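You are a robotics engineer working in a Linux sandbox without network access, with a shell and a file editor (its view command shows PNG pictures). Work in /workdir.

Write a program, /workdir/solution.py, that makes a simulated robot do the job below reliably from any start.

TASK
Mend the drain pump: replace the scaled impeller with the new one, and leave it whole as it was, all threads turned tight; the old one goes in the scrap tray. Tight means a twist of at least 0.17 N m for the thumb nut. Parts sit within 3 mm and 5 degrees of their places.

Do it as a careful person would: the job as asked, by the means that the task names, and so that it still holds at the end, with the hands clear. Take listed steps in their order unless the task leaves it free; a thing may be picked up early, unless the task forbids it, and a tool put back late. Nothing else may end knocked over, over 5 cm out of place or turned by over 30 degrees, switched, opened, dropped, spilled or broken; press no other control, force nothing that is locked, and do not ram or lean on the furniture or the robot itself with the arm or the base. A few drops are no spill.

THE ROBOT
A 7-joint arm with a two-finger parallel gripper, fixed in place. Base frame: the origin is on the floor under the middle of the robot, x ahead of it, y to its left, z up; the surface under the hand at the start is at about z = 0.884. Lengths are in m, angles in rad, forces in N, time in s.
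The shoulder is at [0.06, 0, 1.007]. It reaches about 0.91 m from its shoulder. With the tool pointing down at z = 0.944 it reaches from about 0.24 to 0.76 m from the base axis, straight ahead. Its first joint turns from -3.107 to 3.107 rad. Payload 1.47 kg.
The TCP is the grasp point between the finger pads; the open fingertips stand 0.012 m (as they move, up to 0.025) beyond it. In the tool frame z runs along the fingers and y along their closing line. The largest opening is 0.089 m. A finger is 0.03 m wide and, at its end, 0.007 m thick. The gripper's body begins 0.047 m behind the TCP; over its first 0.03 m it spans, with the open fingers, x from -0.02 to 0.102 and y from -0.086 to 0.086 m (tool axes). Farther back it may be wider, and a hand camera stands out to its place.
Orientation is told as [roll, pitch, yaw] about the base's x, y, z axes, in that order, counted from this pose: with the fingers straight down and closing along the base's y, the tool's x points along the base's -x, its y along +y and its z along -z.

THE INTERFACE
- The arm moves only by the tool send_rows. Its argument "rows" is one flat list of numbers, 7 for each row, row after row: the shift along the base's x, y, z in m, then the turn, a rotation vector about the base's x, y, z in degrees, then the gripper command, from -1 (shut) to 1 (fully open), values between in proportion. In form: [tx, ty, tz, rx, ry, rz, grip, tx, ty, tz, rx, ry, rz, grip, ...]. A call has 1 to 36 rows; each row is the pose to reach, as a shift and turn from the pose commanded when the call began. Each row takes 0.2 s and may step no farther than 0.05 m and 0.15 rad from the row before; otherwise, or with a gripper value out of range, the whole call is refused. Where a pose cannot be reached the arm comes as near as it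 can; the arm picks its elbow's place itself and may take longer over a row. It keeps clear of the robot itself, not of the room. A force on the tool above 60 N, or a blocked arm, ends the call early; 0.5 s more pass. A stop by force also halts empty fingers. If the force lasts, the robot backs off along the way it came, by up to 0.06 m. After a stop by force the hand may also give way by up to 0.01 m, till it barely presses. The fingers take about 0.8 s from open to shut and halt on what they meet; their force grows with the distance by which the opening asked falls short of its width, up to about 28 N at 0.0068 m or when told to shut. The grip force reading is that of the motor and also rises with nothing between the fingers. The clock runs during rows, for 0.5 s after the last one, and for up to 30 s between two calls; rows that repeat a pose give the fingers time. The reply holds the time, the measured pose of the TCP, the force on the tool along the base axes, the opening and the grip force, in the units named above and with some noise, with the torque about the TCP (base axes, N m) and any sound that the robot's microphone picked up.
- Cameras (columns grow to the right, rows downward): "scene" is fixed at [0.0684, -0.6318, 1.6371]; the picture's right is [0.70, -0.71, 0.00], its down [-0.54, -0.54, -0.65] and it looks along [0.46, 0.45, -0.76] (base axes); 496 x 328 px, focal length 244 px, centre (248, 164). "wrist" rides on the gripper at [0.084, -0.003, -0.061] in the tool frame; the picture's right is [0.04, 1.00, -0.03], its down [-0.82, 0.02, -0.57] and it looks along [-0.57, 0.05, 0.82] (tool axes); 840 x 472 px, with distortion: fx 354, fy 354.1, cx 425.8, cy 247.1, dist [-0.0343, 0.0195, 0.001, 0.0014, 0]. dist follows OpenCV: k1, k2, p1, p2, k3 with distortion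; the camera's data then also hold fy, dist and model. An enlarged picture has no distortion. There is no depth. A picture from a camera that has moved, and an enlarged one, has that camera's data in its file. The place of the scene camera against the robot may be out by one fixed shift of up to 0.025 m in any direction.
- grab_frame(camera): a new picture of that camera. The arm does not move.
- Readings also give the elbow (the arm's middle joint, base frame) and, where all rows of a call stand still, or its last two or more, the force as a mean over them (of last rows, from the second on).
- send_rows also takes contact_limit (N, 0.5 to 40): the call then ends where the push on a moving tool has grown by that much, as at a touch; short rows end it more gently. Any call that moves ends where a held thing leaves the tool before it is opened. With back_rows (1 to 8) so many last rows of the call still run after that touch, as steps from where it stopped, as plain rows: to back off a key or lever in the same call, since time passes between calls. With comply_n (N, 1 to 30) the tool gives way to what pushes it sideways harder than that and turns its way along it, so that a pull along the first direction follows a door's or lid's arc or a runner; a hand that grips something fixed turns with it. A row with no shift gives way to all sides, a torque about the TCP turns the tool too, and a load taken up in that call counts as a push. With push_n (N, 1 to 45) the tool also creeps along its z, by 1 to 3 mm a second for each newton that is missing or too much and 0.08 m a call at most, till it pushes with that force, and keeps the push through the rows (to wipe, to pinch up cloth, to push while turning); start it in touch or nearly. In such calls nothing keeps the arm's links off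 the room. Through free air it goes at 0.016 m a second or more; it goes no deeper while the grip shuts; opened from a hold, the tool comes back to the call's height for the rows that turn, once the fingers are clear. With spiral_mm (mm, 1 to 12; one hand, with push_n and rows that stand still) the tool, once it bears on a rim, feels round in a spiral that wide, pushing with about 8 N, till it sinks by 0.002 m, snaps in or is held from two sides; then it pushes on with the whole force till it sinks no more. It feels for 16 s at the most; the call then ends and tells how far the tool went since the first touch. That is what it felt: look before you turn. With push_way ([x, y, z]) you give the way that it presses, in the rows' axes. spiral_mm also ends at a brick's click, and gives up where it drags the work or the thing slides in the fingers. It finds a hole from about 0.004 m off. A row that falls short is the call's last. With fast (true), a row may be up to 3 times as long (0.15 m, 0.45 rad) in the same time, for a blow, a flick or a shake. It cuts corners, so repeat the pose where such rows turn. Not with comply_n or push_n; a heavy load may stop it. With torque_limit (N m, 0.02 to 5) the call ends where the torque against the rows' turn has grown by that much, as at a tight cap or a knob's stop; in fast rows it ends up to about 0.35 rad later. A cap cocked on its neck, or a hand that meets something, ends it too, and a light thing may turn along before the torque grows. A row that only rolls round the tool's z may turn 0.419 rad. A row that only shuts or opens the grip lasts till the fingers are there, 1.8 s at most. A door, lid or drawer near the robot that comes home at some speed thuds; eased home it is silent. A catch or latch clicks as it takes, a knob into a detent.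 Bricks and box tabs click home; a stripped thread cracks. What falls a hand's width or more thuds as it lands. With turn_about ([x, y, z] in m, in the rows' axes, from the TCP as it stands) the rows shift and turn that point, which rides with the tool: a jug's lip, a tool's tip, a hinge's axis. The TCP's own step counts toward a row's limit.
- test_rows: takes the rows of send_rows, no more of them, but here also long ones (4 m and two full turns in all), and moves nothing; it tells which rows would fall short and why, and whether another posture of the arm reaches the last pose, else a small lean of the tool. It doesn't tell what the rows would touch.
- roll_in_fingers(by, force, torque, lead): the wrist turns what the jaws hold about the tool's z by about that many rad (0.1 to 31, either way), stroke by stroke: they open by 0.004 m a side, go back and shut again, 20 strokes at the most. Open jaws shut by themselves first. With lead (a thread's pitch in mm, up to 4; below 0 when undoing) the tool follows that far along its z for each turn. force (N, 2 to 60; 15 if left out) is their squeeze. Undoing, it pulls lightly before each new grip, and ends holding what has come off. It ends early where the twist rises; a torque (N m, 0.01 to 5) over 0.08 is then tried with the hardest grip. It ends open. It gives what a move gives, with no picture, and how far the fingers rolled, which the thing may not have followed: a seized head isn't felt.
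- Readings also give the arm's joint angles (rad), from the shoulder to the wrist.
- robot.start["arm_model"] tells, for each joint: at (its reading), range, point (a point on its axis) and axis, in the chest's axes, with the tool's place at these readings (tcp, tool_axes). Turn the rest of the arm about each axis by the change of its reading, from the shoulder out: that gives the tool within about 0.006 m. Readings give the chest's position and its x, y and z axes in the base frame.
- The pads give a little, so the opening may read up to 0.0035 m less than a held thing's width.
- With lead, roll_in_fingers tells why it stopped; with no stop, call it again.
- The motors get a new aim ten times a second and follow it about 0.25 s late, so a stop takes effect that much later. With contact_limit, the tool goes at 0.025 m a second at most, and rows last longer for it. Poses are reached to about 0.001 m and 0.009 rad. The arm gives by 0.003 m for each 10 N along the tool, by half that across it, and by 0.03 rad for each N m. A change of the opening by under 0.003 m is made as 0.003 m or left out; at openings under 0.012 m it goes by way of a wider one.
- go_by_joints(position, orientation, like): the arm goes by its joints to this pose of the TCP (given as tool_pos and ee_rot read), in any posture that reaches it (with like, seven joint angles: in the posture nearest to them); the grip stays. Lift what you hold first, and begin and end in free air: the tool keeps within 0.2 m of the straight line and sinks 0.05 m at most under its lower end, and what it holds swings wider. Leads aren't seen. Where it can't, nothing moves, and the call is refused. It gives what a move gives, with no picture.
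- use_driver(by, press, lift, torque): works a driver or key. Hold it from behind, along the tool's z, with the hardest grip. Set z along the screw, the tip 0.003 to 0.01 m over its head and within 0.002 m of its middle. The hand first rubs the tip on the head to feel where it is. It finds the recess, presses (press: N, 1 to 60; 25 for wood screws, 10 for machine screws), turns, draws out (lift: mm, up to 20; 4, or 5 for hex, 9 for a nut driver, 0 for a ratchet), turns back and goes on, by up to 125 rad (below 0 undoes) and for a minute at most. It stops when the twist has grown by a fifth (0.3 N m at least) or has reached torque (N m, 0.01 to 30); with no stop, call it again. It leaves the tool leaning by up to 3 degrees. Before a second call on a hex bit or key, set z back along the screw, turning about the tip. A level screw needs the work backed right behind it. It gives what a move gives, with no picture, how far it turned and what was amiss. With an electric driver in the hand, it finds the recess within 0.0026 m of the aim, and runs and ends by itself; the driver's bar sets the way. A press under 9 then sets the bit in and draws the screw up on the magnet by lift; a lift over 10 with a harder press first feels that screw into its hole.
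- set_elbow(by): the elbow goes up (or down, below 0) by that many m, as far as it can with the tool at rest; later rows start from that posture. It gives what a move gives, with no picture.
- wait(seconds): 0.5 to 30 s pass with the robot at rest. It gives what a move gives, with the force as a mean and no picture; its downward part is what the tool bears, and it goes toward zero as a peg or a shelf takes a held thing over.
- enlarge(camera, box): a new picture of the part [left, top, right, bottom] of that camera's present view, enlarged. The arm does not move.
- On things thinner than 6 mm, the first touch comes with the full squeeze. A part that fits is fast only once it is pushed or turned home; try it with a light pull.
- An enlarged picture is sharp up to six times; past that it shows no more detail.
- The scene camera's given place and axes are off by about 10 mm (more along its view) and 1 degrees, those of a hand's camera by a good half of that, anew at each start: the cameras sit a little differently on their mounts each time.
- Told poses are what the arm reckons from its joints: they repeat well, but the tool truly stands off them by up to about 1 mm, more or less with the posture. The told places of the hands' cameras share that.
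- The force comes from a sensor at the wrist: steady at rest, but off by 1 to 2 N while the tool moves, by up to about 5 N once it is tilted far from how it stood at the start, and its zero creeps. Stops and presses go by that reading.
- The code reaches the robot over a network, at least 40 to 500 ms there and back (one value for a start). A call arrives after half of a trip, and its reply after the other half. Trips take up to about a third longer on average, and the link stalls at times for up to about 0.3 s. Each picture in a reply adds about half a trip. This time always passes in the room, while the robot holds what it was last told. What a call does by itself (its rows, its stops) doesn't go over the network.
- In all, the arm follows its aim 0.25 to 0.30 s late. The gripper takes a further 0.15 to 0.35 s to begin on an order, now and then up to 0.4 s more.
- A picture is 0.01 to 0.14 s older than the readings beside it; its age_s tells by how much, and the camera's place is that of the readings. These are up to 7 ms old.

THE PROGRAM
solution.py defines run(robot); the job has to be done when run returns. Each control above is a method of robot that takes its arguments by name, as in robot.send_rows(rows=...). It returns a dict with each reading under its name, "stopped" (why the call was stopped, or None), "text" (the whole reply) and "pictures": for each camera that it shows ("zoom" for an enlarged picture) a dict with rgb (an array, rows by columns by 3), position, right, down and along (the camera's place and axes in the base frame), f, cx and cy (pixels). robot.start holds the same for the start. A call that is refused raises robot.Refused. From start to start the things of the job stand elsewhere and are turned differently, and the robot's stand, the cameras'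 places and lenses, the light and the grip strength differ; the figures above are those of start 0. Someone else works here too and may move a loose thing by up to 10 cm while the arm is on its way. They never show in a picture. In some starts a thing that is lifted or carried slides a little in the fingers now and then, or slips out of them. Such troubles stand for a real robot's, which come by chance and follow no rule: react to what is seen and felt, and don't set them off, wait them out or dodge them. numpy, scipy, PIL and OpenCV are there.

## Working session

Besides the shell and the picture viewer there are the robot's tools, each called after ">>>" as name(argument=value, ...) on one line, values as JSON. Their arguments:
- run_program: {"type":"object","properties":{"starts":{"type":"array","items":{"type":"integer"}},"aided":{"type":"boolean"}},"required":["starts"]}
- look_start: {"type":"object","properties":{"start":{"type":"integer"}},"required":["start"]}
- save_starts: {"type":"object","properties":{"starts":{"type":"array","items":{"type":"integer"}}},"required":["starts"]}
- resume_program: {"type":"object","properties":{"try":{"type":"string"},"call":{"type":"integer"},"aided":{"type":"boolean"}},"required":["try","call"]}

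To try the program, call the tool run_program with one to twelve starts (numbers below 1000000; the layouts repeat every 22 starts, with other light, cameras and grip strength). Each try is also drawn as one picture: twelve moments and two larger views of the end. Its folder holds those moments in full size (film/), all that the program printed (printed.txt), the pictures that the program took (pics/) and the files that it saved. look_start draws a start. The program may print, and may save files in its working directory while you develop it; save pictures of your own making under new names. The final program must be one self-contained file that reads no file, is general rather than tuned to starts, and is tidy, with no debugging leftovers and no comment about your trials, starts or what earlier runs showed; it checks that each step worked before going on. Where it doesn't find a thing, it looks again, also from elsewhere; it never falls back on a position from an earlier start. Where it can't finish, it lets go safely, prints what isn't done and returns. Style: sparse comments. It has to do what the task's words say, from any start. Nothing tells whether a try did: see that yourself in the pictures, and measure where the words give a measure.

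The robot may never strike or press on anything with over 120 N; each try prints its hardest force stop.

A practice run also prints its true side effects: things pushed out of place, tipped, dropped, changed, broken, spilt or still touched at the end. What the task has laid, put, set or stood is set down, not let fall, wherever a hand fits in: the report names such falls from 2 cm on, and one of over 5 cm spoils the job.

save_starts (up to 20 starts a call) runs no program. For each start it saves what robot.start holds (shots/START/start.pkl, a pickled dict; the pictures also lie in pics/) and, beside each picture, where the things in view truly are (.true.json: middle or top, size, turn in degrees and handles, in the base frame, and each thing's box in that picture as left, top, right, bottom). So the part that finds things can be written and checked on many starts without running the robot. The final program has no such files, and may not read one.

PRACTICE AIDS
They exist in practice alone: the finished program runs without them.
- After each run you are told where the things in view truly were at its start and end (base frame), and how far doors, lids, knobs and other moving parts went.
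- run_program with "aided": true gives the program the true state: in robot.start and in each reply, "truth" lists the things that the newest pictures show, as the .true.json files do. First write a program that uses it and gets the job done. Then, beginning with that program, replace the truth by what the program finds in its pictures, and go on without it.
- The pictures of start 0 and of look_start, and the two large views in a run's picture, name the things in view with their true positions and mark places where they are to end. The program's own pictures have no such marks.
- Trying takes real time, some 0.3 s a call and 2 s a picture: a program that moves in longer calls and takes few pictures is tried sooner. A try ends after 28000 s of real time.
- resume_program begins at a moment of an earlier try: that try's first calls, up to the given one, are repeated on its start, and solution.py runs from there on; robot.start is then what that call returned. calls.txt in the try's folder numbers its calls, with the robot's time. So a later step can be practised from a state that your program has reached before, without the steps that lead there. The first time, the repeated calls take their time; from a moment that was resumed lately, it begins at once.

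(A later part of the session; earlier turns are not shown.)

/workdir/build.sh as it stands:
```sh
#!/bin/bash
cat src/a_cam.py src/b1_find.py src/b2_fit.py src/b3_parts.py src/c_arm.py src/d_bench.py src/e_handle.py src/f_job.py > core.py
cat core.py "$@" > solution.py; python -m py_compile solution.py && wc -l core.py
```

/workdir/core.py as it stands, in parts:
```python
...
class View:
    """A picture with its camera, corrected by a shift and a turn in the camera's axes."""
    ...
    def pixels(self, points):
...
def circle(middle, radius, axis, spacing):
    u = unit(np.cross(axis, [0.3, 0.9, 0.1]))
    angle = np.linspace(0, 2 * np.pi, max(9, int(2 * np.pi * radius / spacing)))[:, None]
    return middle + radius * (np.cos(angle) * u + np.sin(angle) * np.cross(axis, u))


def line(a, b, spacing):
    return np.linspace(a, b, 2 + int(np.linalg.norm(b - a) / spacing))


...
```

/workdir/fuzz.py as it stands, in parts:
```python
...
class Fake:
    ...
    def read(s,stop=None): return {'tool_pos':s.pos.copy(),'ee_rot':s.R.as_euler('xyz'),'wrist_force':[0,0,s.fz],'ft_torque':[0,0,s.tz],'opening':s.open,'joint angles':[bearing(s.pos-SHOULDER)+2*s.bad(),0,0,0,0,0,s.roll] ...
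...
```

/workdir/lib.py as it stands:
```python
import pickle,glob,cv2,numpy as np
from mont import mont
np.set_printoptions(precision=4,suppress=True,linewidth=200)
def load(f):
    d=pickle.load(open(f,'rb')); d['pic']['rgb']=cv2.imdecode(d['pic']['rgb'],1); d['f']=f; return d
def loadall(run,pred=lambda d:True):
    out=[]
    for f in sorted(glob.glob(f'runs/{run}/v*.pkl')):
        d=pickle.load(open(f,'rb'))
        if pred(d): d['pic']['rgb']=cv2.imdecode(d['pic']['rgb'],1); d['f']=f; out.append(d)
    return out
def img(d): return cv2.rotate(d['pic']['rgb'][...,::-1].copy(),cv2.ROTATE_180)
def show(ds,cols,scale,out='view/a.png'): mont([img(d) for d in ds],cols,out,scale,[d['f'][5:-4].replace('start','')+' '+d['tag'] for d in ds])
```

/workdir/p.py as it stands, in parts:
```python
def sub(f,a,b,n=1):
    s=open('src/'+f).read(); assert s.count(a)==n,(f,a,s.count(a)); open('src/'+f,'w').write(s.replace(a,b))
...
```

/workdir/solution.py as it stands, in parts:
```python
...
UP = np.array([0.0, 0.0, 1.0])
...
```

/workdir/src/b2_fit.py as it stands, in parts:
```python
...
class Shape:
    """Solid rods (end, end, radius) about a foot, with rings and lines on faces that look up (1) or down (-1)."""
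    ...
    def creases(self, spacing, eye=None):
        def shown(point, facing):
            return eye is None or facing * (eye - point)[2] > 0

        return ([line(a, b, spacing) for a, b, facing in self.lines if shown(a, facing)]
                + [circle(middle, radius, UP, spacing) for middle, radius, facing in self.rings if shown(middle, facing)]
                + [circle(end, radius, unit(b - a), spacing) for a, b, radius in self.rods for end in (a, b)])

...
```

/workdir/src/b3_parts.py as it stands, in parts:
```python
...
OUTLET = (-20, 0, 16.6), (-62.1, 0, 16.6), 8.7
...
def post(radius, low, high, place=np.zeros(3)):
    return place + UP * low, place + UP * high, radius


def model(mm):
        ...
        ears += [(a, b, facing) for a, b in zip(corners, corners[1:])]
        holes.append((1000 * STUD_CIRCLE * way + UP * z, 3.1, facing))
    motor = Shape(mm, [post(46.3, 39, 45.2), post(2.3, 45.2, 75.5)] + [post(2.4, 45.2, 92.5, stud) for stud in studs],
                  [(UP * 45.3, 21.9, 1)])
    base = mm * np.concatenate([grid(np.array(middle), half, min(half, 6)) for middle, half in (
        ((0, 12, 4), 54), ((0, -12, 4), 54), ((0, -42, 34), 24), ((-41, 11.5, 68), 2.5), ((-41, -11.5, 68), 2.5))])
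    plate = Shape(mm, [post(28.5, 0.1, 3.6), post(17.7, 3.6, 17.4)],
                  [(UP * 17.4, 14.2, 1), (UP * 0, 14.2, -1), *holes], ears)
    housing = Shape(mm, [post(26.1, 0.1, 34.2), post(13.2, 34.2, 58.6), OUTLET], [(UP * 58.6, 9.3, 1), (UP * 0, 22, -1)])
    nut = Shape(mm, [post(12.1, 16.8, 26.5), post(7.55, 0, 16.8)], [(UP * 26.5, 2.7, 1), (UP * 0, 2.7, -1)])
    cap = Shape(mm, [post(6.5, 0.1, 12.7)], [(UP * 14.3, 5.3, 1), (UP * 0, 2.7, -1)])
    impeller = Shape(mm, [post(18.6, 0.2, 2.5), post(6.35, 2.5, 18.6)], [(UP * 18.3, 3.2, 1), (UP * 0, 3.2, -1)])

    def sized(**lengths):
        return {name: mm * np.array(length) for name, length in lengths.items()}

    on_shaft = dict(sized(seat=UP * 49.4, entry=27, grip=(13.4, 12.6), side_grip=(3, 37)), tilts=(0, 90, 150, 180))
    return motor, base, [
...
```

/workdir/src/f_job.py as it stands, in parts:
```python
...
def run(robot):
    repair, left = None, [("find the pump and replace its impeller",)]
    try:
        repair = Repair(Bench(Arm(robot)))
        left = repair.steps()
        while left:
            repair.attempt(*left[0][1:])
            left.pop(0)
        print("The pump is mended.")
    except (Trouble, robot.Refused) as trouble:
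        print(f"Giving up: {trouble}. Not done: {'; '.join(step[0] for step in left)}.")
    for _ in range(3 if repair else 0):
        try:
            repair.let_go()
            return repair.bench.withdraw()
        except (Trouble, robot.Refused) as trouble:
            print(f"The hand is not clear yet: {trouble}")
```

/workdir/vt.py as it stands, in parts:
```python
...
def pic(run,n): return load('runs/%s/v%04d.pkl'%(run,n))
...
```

View /workdir/view/a.png

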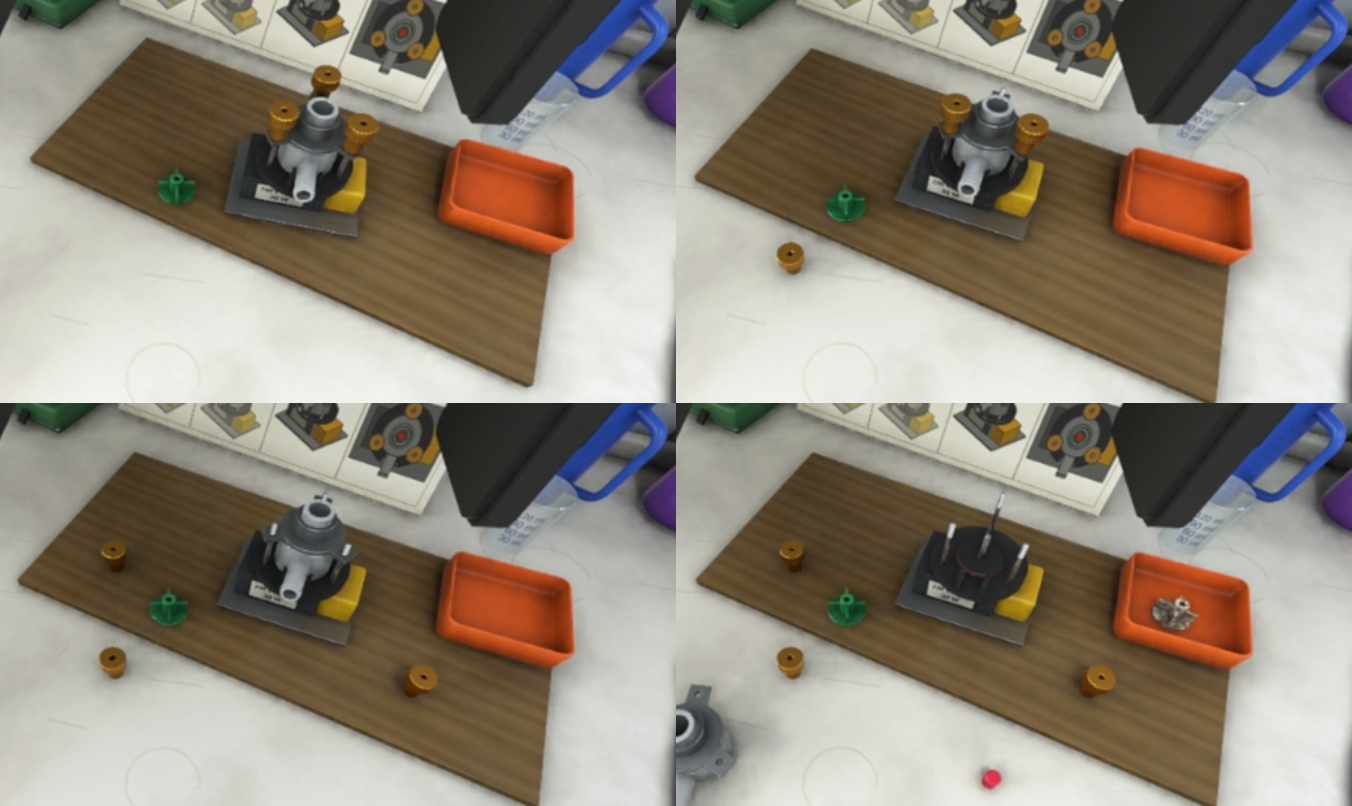

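```bash
cd /workdir && cat vt.py | head -40; python - <<'E'
from vt import *
import core
ims=[]
for n in (26,31,72,80):
    d=pic('025_start146',n); p=dict(d['pic']); 
    im=img(d); p['rgb']=im[...,::-1].copy()
    v=core.View(p,d['corr'])
    for pt,c in (((537.8,-291.2,910),(0,0,255)),((519.4,-279.7,910),(255,0,0))):
        px=v.pixels(np.array(pt)/1e3); cv2.circle(im,tuple(int(x) for x in px),9,c,3)
    ims.append(cv2.resize(im,(330,330)))
cv2.imwrite('view/a.png',np.hstack(ims))
E
```

```text
from core import *
from lib import *
import sys,time
def draw(v,sh,foot,axes,im=None,col=(255,0,255)):
    im=v.rgb[...,::-1].copy() if im is None else im
    e=foot+sh.outline(axes.T@(v.eye-foot),0.0012)@axes.T
    for p in v.pixels(e.mean(1)): cv2.circle(im,tuple(int(x) for x in np.round(p*16)),20,col,-1,cv2.LINE_AA,4)
    return im
def outline_mask(im,m):
    cv2.drawContours(im,cv2.findContours(m,cv2.RETR_LIST,cv2.CHAIN_APPROX_NONE)[0],-1,(255,255,0),1); return im
def fingers_(tip,axes,o):
    return [tip+np.array([(x,side*(o/2+y*(0.007+0.3*h)),-h-1.57*o*o) for x in (-.015,.015) for y in (0,1) for h in (0,0.06)])@axes.T for side in (-1,1)]
def bench_of(d):
    i=d['info'];b=Bench.__new__(Bench); b.mm=i['mm']; b.board=i['board']; b.motor,b.base,b.parts=model(b.mm); *b.nuts,b.plate,b.housing,b.cap,b.old,b.new=b.parts
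    b.pump=Fit(*i['pump']); b.home=Fit(*i['home']); b.tray=i['tray']; b.held=None if i['held'] is None else b.parts[i['held']]; b.hold=i['hold'] and Fit(*i['hold'])
    P=i["parts"]; P=P if len(P)==8 else P[:4]+P[3:]
    for p,(s,l,f) in zip(b.parts,P): p.seated,p.lost,p.fit=s,l,f and Fit(*f)
    a=b.arm=Arm.__new__(Arm); a.reading=d['reading']; a.correction=d['corr']; a.pose=a._felt(0.0)
    return b
def pic(run,n): return load('runs/%s/v%04d.pkl'%(run,n))
def sight_of(d,p): return Sight(View(d['pic'],d['corr']),p,bench_of(d).arm.fingers)
```

View /workdir/view/a.png

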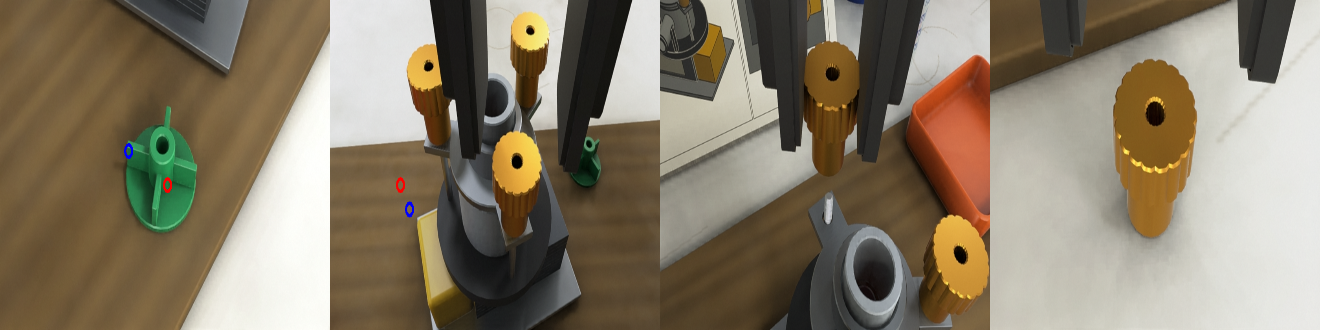

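```bash
cd /workdir && python - <<'E'
from vt import *
ims=[]
for n in (26,31):
    d=pic('025_start146',n); v=View(d['pic'],d['corr']); im=v.rgb[...,::-1].copy()
    for pt,c in (((537.8,-291.2,910),(0,0,255)),((519.4,-279.7,910),(255,0,0))):
        px=v.pixels(np.array(pt)/1e3); cv2.circle(im,tuple(int(x) for x in px),9,c,3)
    k=330/im.shape[0]; ims.append(cv2.resize(im,None,fx=k,fy=k))
cv2.imwrite('view/a.png',np.hstack(ims))
E
ls runs/025_start146/film
```

```text
00_0s.png
01_51s.png
02_103s.png
03_149s.png
04_244s.png
05_380s.png
06_587s.png
07_764s.png
08_945s.png
09_1105s.png
10_1360s.png
11_1605s.png
```

View /workdir/view/a.png

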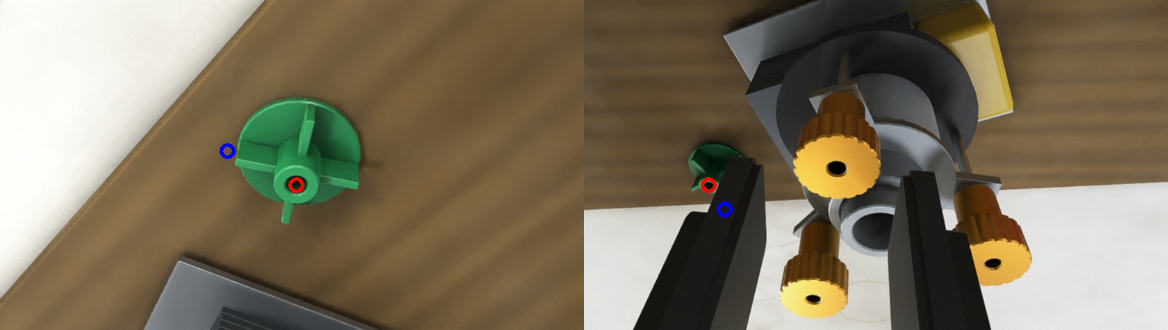

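```bash
cd /workdir && python - <<'E'
import cv2,numpy as np
ims=[cv2.imread('runs/025_start146/film/'+f) for f in ('00_0s.png','01_51s.png','02_103s.png','03_149s.png')]
print(ims[0].shape)
h,w=ims[0].shape[:2]
out=[]
for im in ims:
    c=cv2.resize(im[int(h*.68):h,int(w*.58):int(w*.92)],None,fx=4*496/w,fy=4*496/w,interpolation=cv2.INTER_CUBIC)
    for x in range(0,c.shape[1],50): cv2.line(c,(x,0),(x,c.shape[0]),(255,255,0),1)
    out.append(c)
cv2.imwrite('view/a.png',np.vstack([np.hstack(out[:2]),np.hstack(out[2:])]))
E
```

```text
(400, 640, 3)
```

View /workdir/view/a.png

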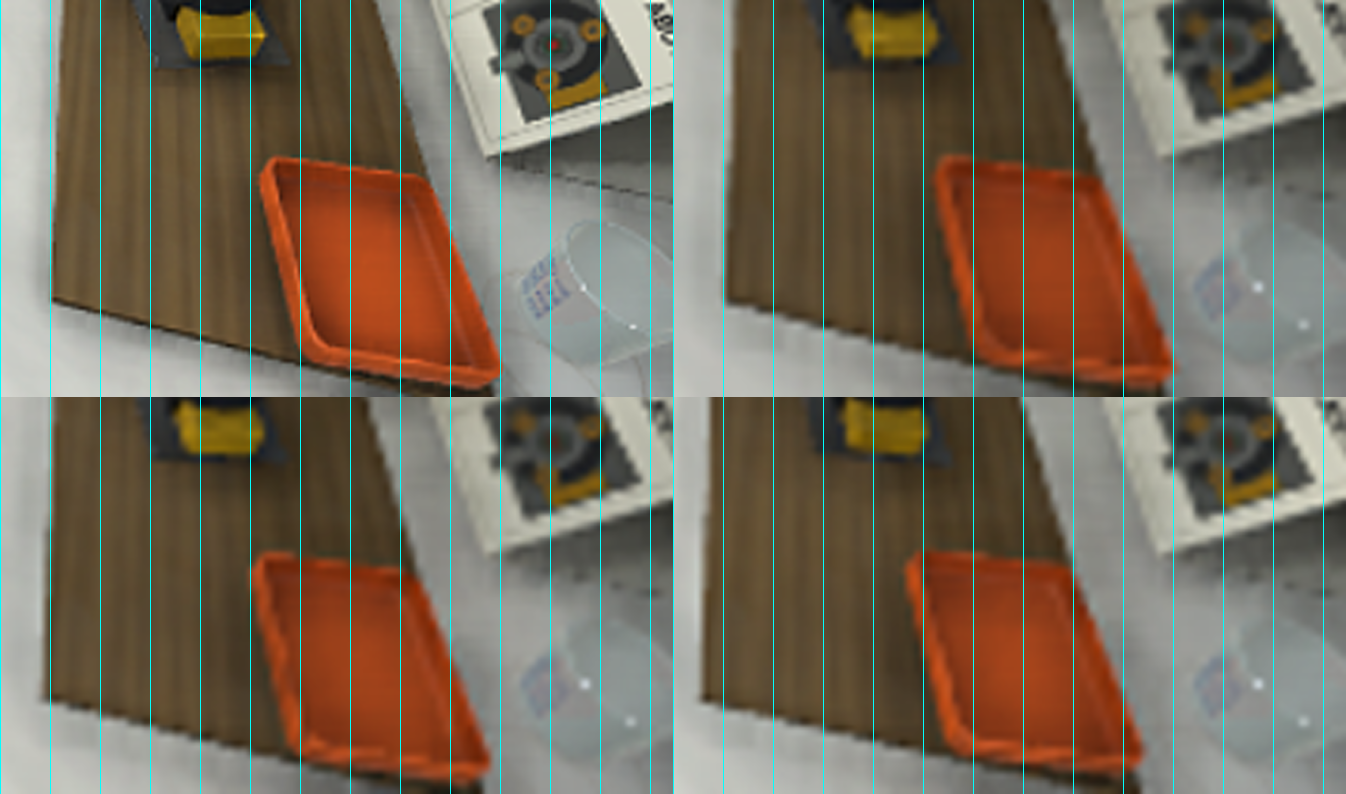

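```bash
cd /workdir && cat > t_tray.py <<'E'
import sys,glob,pickle,numpy as np
res=[]
for r in sorted(glob.glob('runs/01[5-9]_*')+glob.glob('runs/02*')):
    T=[]
    for f in sorted(glob.glob(f'{r}/v*.pkl'))[::2]:
        d=pickle.load(open(f,'rb'))
        if d.get('info') and d['info'].get('tray') is not None: T.append(d['info']['tray'].mean(0)[:2]*1e3)
    if len(T)>5:
        T=np.array(T); res.append((round(float(np.linalg.norm(T[-1]-T[0])),1),r[5:]))
print(len(res),np.median([a for a,_ in res]),sorted(res)[-10:])
E
python t_tray.py
```

```text
55 1.1 [(2.8, '025_start150'), (2.9, '025_start152'), (3.2, '018_start113'), (3.7, '025_start144'), (4.1, '018_start51'), (4.5, '025_start149'), (4.5, '025_start151'), (4.8, '021_start129'), (7.2, '021_start128'), (14.9, '025_start146')]
```

```bash
cd /workdir && ls runs | head -30 | tr '\n' ' '; ls runs/001*/pics | head -30 | tr '\n' ' '; ls view | tr '\n' ' '
```

```text
003_start0 004_start0 005_start0 006_start0 006_start21 006_start6 006_start9 007_start0 007_start14 007_start20 007_start21 007_start6 007_start9 009_start0 009_start1 009_start10 009_start14 009_start17 009_start20 009_start3 009_start9 010_start0 010_start1 010_start17 010_start3 011_start10 012_start10 013_start10 013_start14 013_start17 a.png b.png ls: cannot access 'runs/001*/pics': No such file or directory
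```

```bash
cd /workdir && python - <<'E'
from vt import *
import glob
ims=[]
for r in ('025_start146','025_start143','025_start150','025_start141'):
    d=pic(r,2); im=img(d); ims.append(cv2.resize(im,(672,378)))
sc=[]
for r in ('025_start146','025_start143'):
    im=cv2.imread(f'runs/{r}/film/00_0s.png'); sc.append(cv2.resize(im[90:350,300:640],(672,514),interpolation=cv2.INTER_CUBIC))
cv2.imwrite('view/a.png',np.vstack([np.hstack(ims[:2]),np.hstack(sc)]))
E
```

```text
(no output)
```

View /workdir/view/a.png

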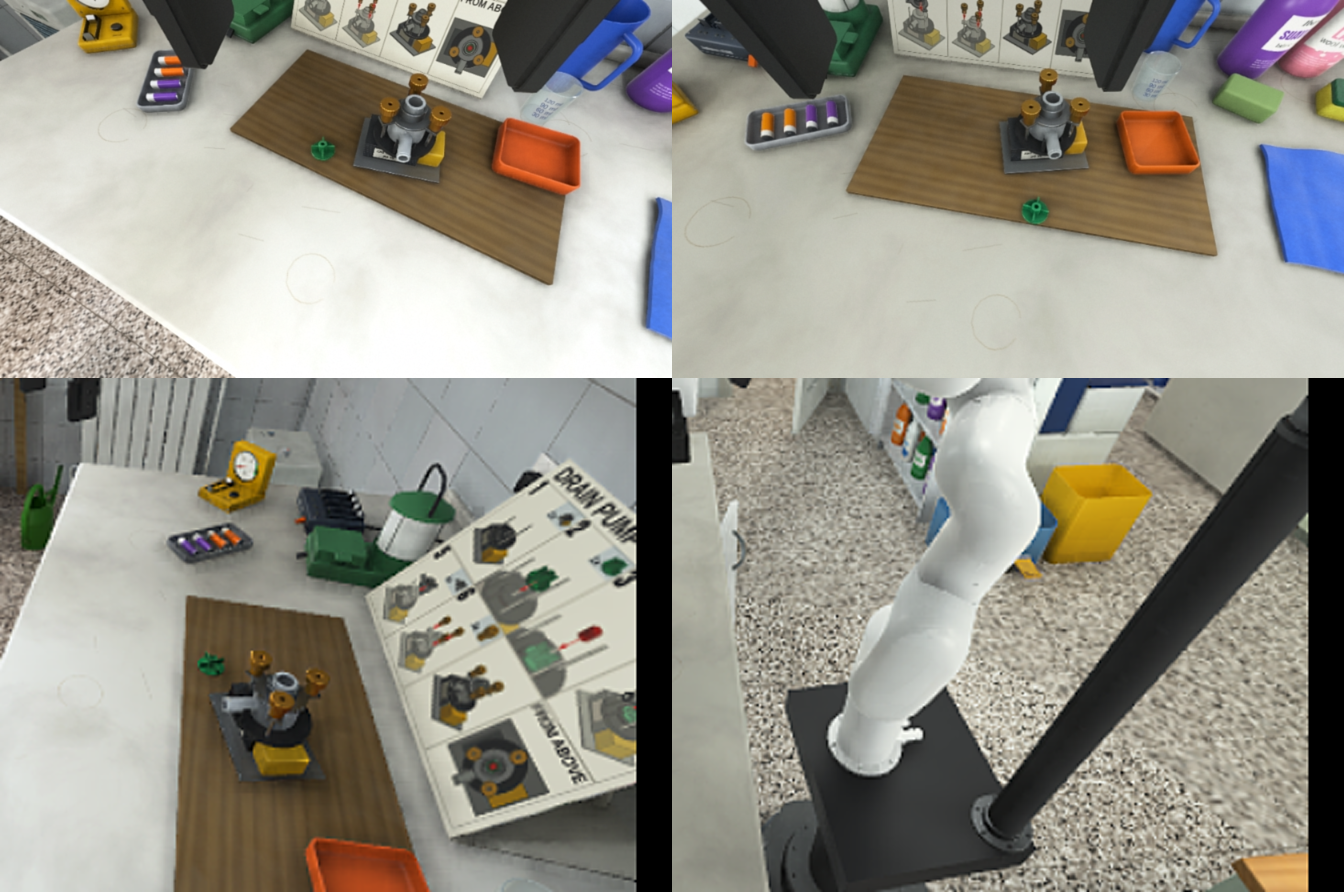

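```bash
cd /workdir && cp -r src src_025 && ./build.sh && awk 'length>120{print FILENAME": "FNR": "length}' solution.py; (python -m pyflakes solution.py || true) 2>&1 | head; python - <<'E'
import ast,re,collections
src=open('solution.py').read(); t=ast.parse(src)
defs=set()
for n in ast.walk(t):
    if isinstance(n,(ast.FunctionDef,ast.ClassDef)): defs.add(n.name)
    if isinstance(n,ast.Attribute) and isinstance(n.ctx,ast.Store): defs.add(n.attr)
for n in t.body:
    if isinstance(n,ast.Assign):
        for x in ast.walk(n.targets[0]):
            if isinstance(x,ast.Name): defs.add(x.id)
use=collections.Counter()
for n in ast.walk(t):
    if isinstance(n,ast.Name) and isinstance(n.ctx,ast.Load): use[n.id]+=1
    if isinstance(n,ast.Attribute) and isinstance(n.ctx,ast.Load): use[n.attr]+=1
print('unused',[d for d in defs if not use[d]])
for f in ast.walk(t):
    if isinstance(f,ast.FunctionDef):
        st={x.id for x in ast.walk(f) if isinstance(x,ast.Name) and isinstance(x.ctx,ast.Store)}|{a.arg for a in f.args.args}
        ld={x.id for x in ast.walk(f) if isinstance(x,ast.Name) and isinstance(x.ctx,ast.Load)}
        u=st-ld-{'_','self'}
        if u: print(f.name,u)
E
grep -n "#" solution.py | cut -c1-140; grep -n "open(\|pickle\|truth\|imwrite\|sleep" solution.py
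```

```text
1795 core.py
solution.py: 339: 121
solution.py: 540: 121
python3.13: No module named pyflakes
unused ['run', '__init__']
155:# The pump at its usual size: heights are over the board that it stands on.
158:BORE_SINK = 0.0005  # the dark of a nut's bore begins this far under its face
160:BENCH = 0.889  # about where to look for the board
472:    colour: object  # that tells it from its surroundings
473:    tint: object  # that it has in any light
474:    seat: np.ndarray  # of its foot, from the motor's foot
475:    entry: float  # how far over its seat it first meets the pump
476:    grip: np.ndarray  # height of the fingertips on it, and its width there
477:    side_grip: np.ndarray  # height and width where it is taken when it has fallen over
478:    tilts: tuple  # in which it can come to rest, in degrees
479:    weight: float = 1.8  # at the most, in newtons
480:    push: float = 0.0  # that takes it home
481:    keyed: bool = False  # whether it has to be turned like the motor
484:    fit: Fit = None  # where it was last seen off the pump
485:    tried: tuple = ()  # yaws at which the hand has failed to get it
486:    wound: float = 0.0  # how far a nut has been turned onto its stud
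509:            # On its side the housing rolls till the outlet touches the ground.
564:FINGER = 0.0244  # from the TCP to the tips of nearly shut fingers
565:PAD = 0.015  # half the width of a finger
568:GIVE = 0.0005  # of the arm along the tool, for each newton
569:# The hand as boxes: along the tool's x, outward from a pad's face, and back from the tips.
747:        # After a stop the commanded pose is unknown: it is learnt again from readings in free air.
1133:MARGIN = 0.01  # by which the fingers open wider than a part
1134:STEEPEST = 1.15  # lean of the hand near the table, away from its camera
1290:        # One sight tells little of the distance, so a small shift is taken to be a slide along the fingers.
1337:            # Laid with its top to one side, it can be taken the right way round next time.
1373:NUT_GAP = 0.0315  # opening that clears a nut
1375:PITCH = 0.0007 / (2 * np.pi)  # rise of a nut for each radian
1376:TIGHT, TIGHT_ENOUGH = 0.28, 0.21  # N m
1382:    free_turn = 0.0  # of a nut from the tip of its stud to short of the plate, as learnt in undoing them
```

```bash
cd /workdir && python - <<'E'
from p import *
sub('b2_fit.py','''                + [circle(middle, radius, UP, spacing) for middle, radius, facing in self.rings if shown(middle, facing)]''',
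'''                + [circle(hub, radius, UP, spacing) for hub, radius, facing in self.rings if shown(hub, facing)]''')
sub('b3_parts.py','''    housing = Shape(mm, [post(26.1, 0.1, 34.2), post(13.2, 34.2, 58.6), OUTLET], [(UP * 58.6, 9.3, 1), (UP * 0, 22, -1)])''',
'''    housing = Shape(mm, [post(26.1, 0.1, 34.2), post(13.2, 34.2, 58.6), OUTLET],
                    [(UP * 58.6, 9.3, 1), (UP * 0, 22, -1)])''')
sub('f_job.py','''        print("The pump is mended.")
    except (Trouble, robot.Refused) as trouble:''','''        print("The pump is mended.")
    except Exception as trouble:''')
E
./build.sh && awk 'length>120' solution.py | wc -l; tail -22 solution.py; timeout 550 python fuzz.py 10 2>&1 | tail -12 | cut -c1-200
```

```text
1796 core.py
0
                return self.over_shaft(0.06)
            slack = slack or nuts
        raise Trouble("the thumb nuts do not get tight")


def run(robot):
    repair, left = None, [("find the pump and replace its impeller",)]
    try:
        repair = Repair(Bench(Arm(robot)))
        left = repair.steps()
        while left:
            repair.attempt(*left[0][1:])
            left.pop(0)
        print("The pump is mended.")
    except Exception as trouble:
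        print(f"Giving up: {trouble}. Not done: {'; '.join(step[0] for step in left)}.")
    for _ in range(3 if repair else 0):
        try:
            repair.let_go()
            return repair.bench.withdraw()
        except (Trouble, robot.Refused) as trouble:
            print(f"The hand is not clear yet: {trouble}")
331 calls The pump is mended.

(0, 'The pump is mended.') 3
(0.01, 'The pump is mended.') 3
(0.03, 'The pump is mended.') 2
(0.06, 'Giving up: the thumb nut finds no footing') 1
(0.06, 'The pump is mended.') 1
[('go get_to travel insert', 6), ('go get_to travel pick', 6), ('go pick take fetch', 5), ('go line_up insert start_nut', 3), ('go flower insert start_nut', 3)]
```

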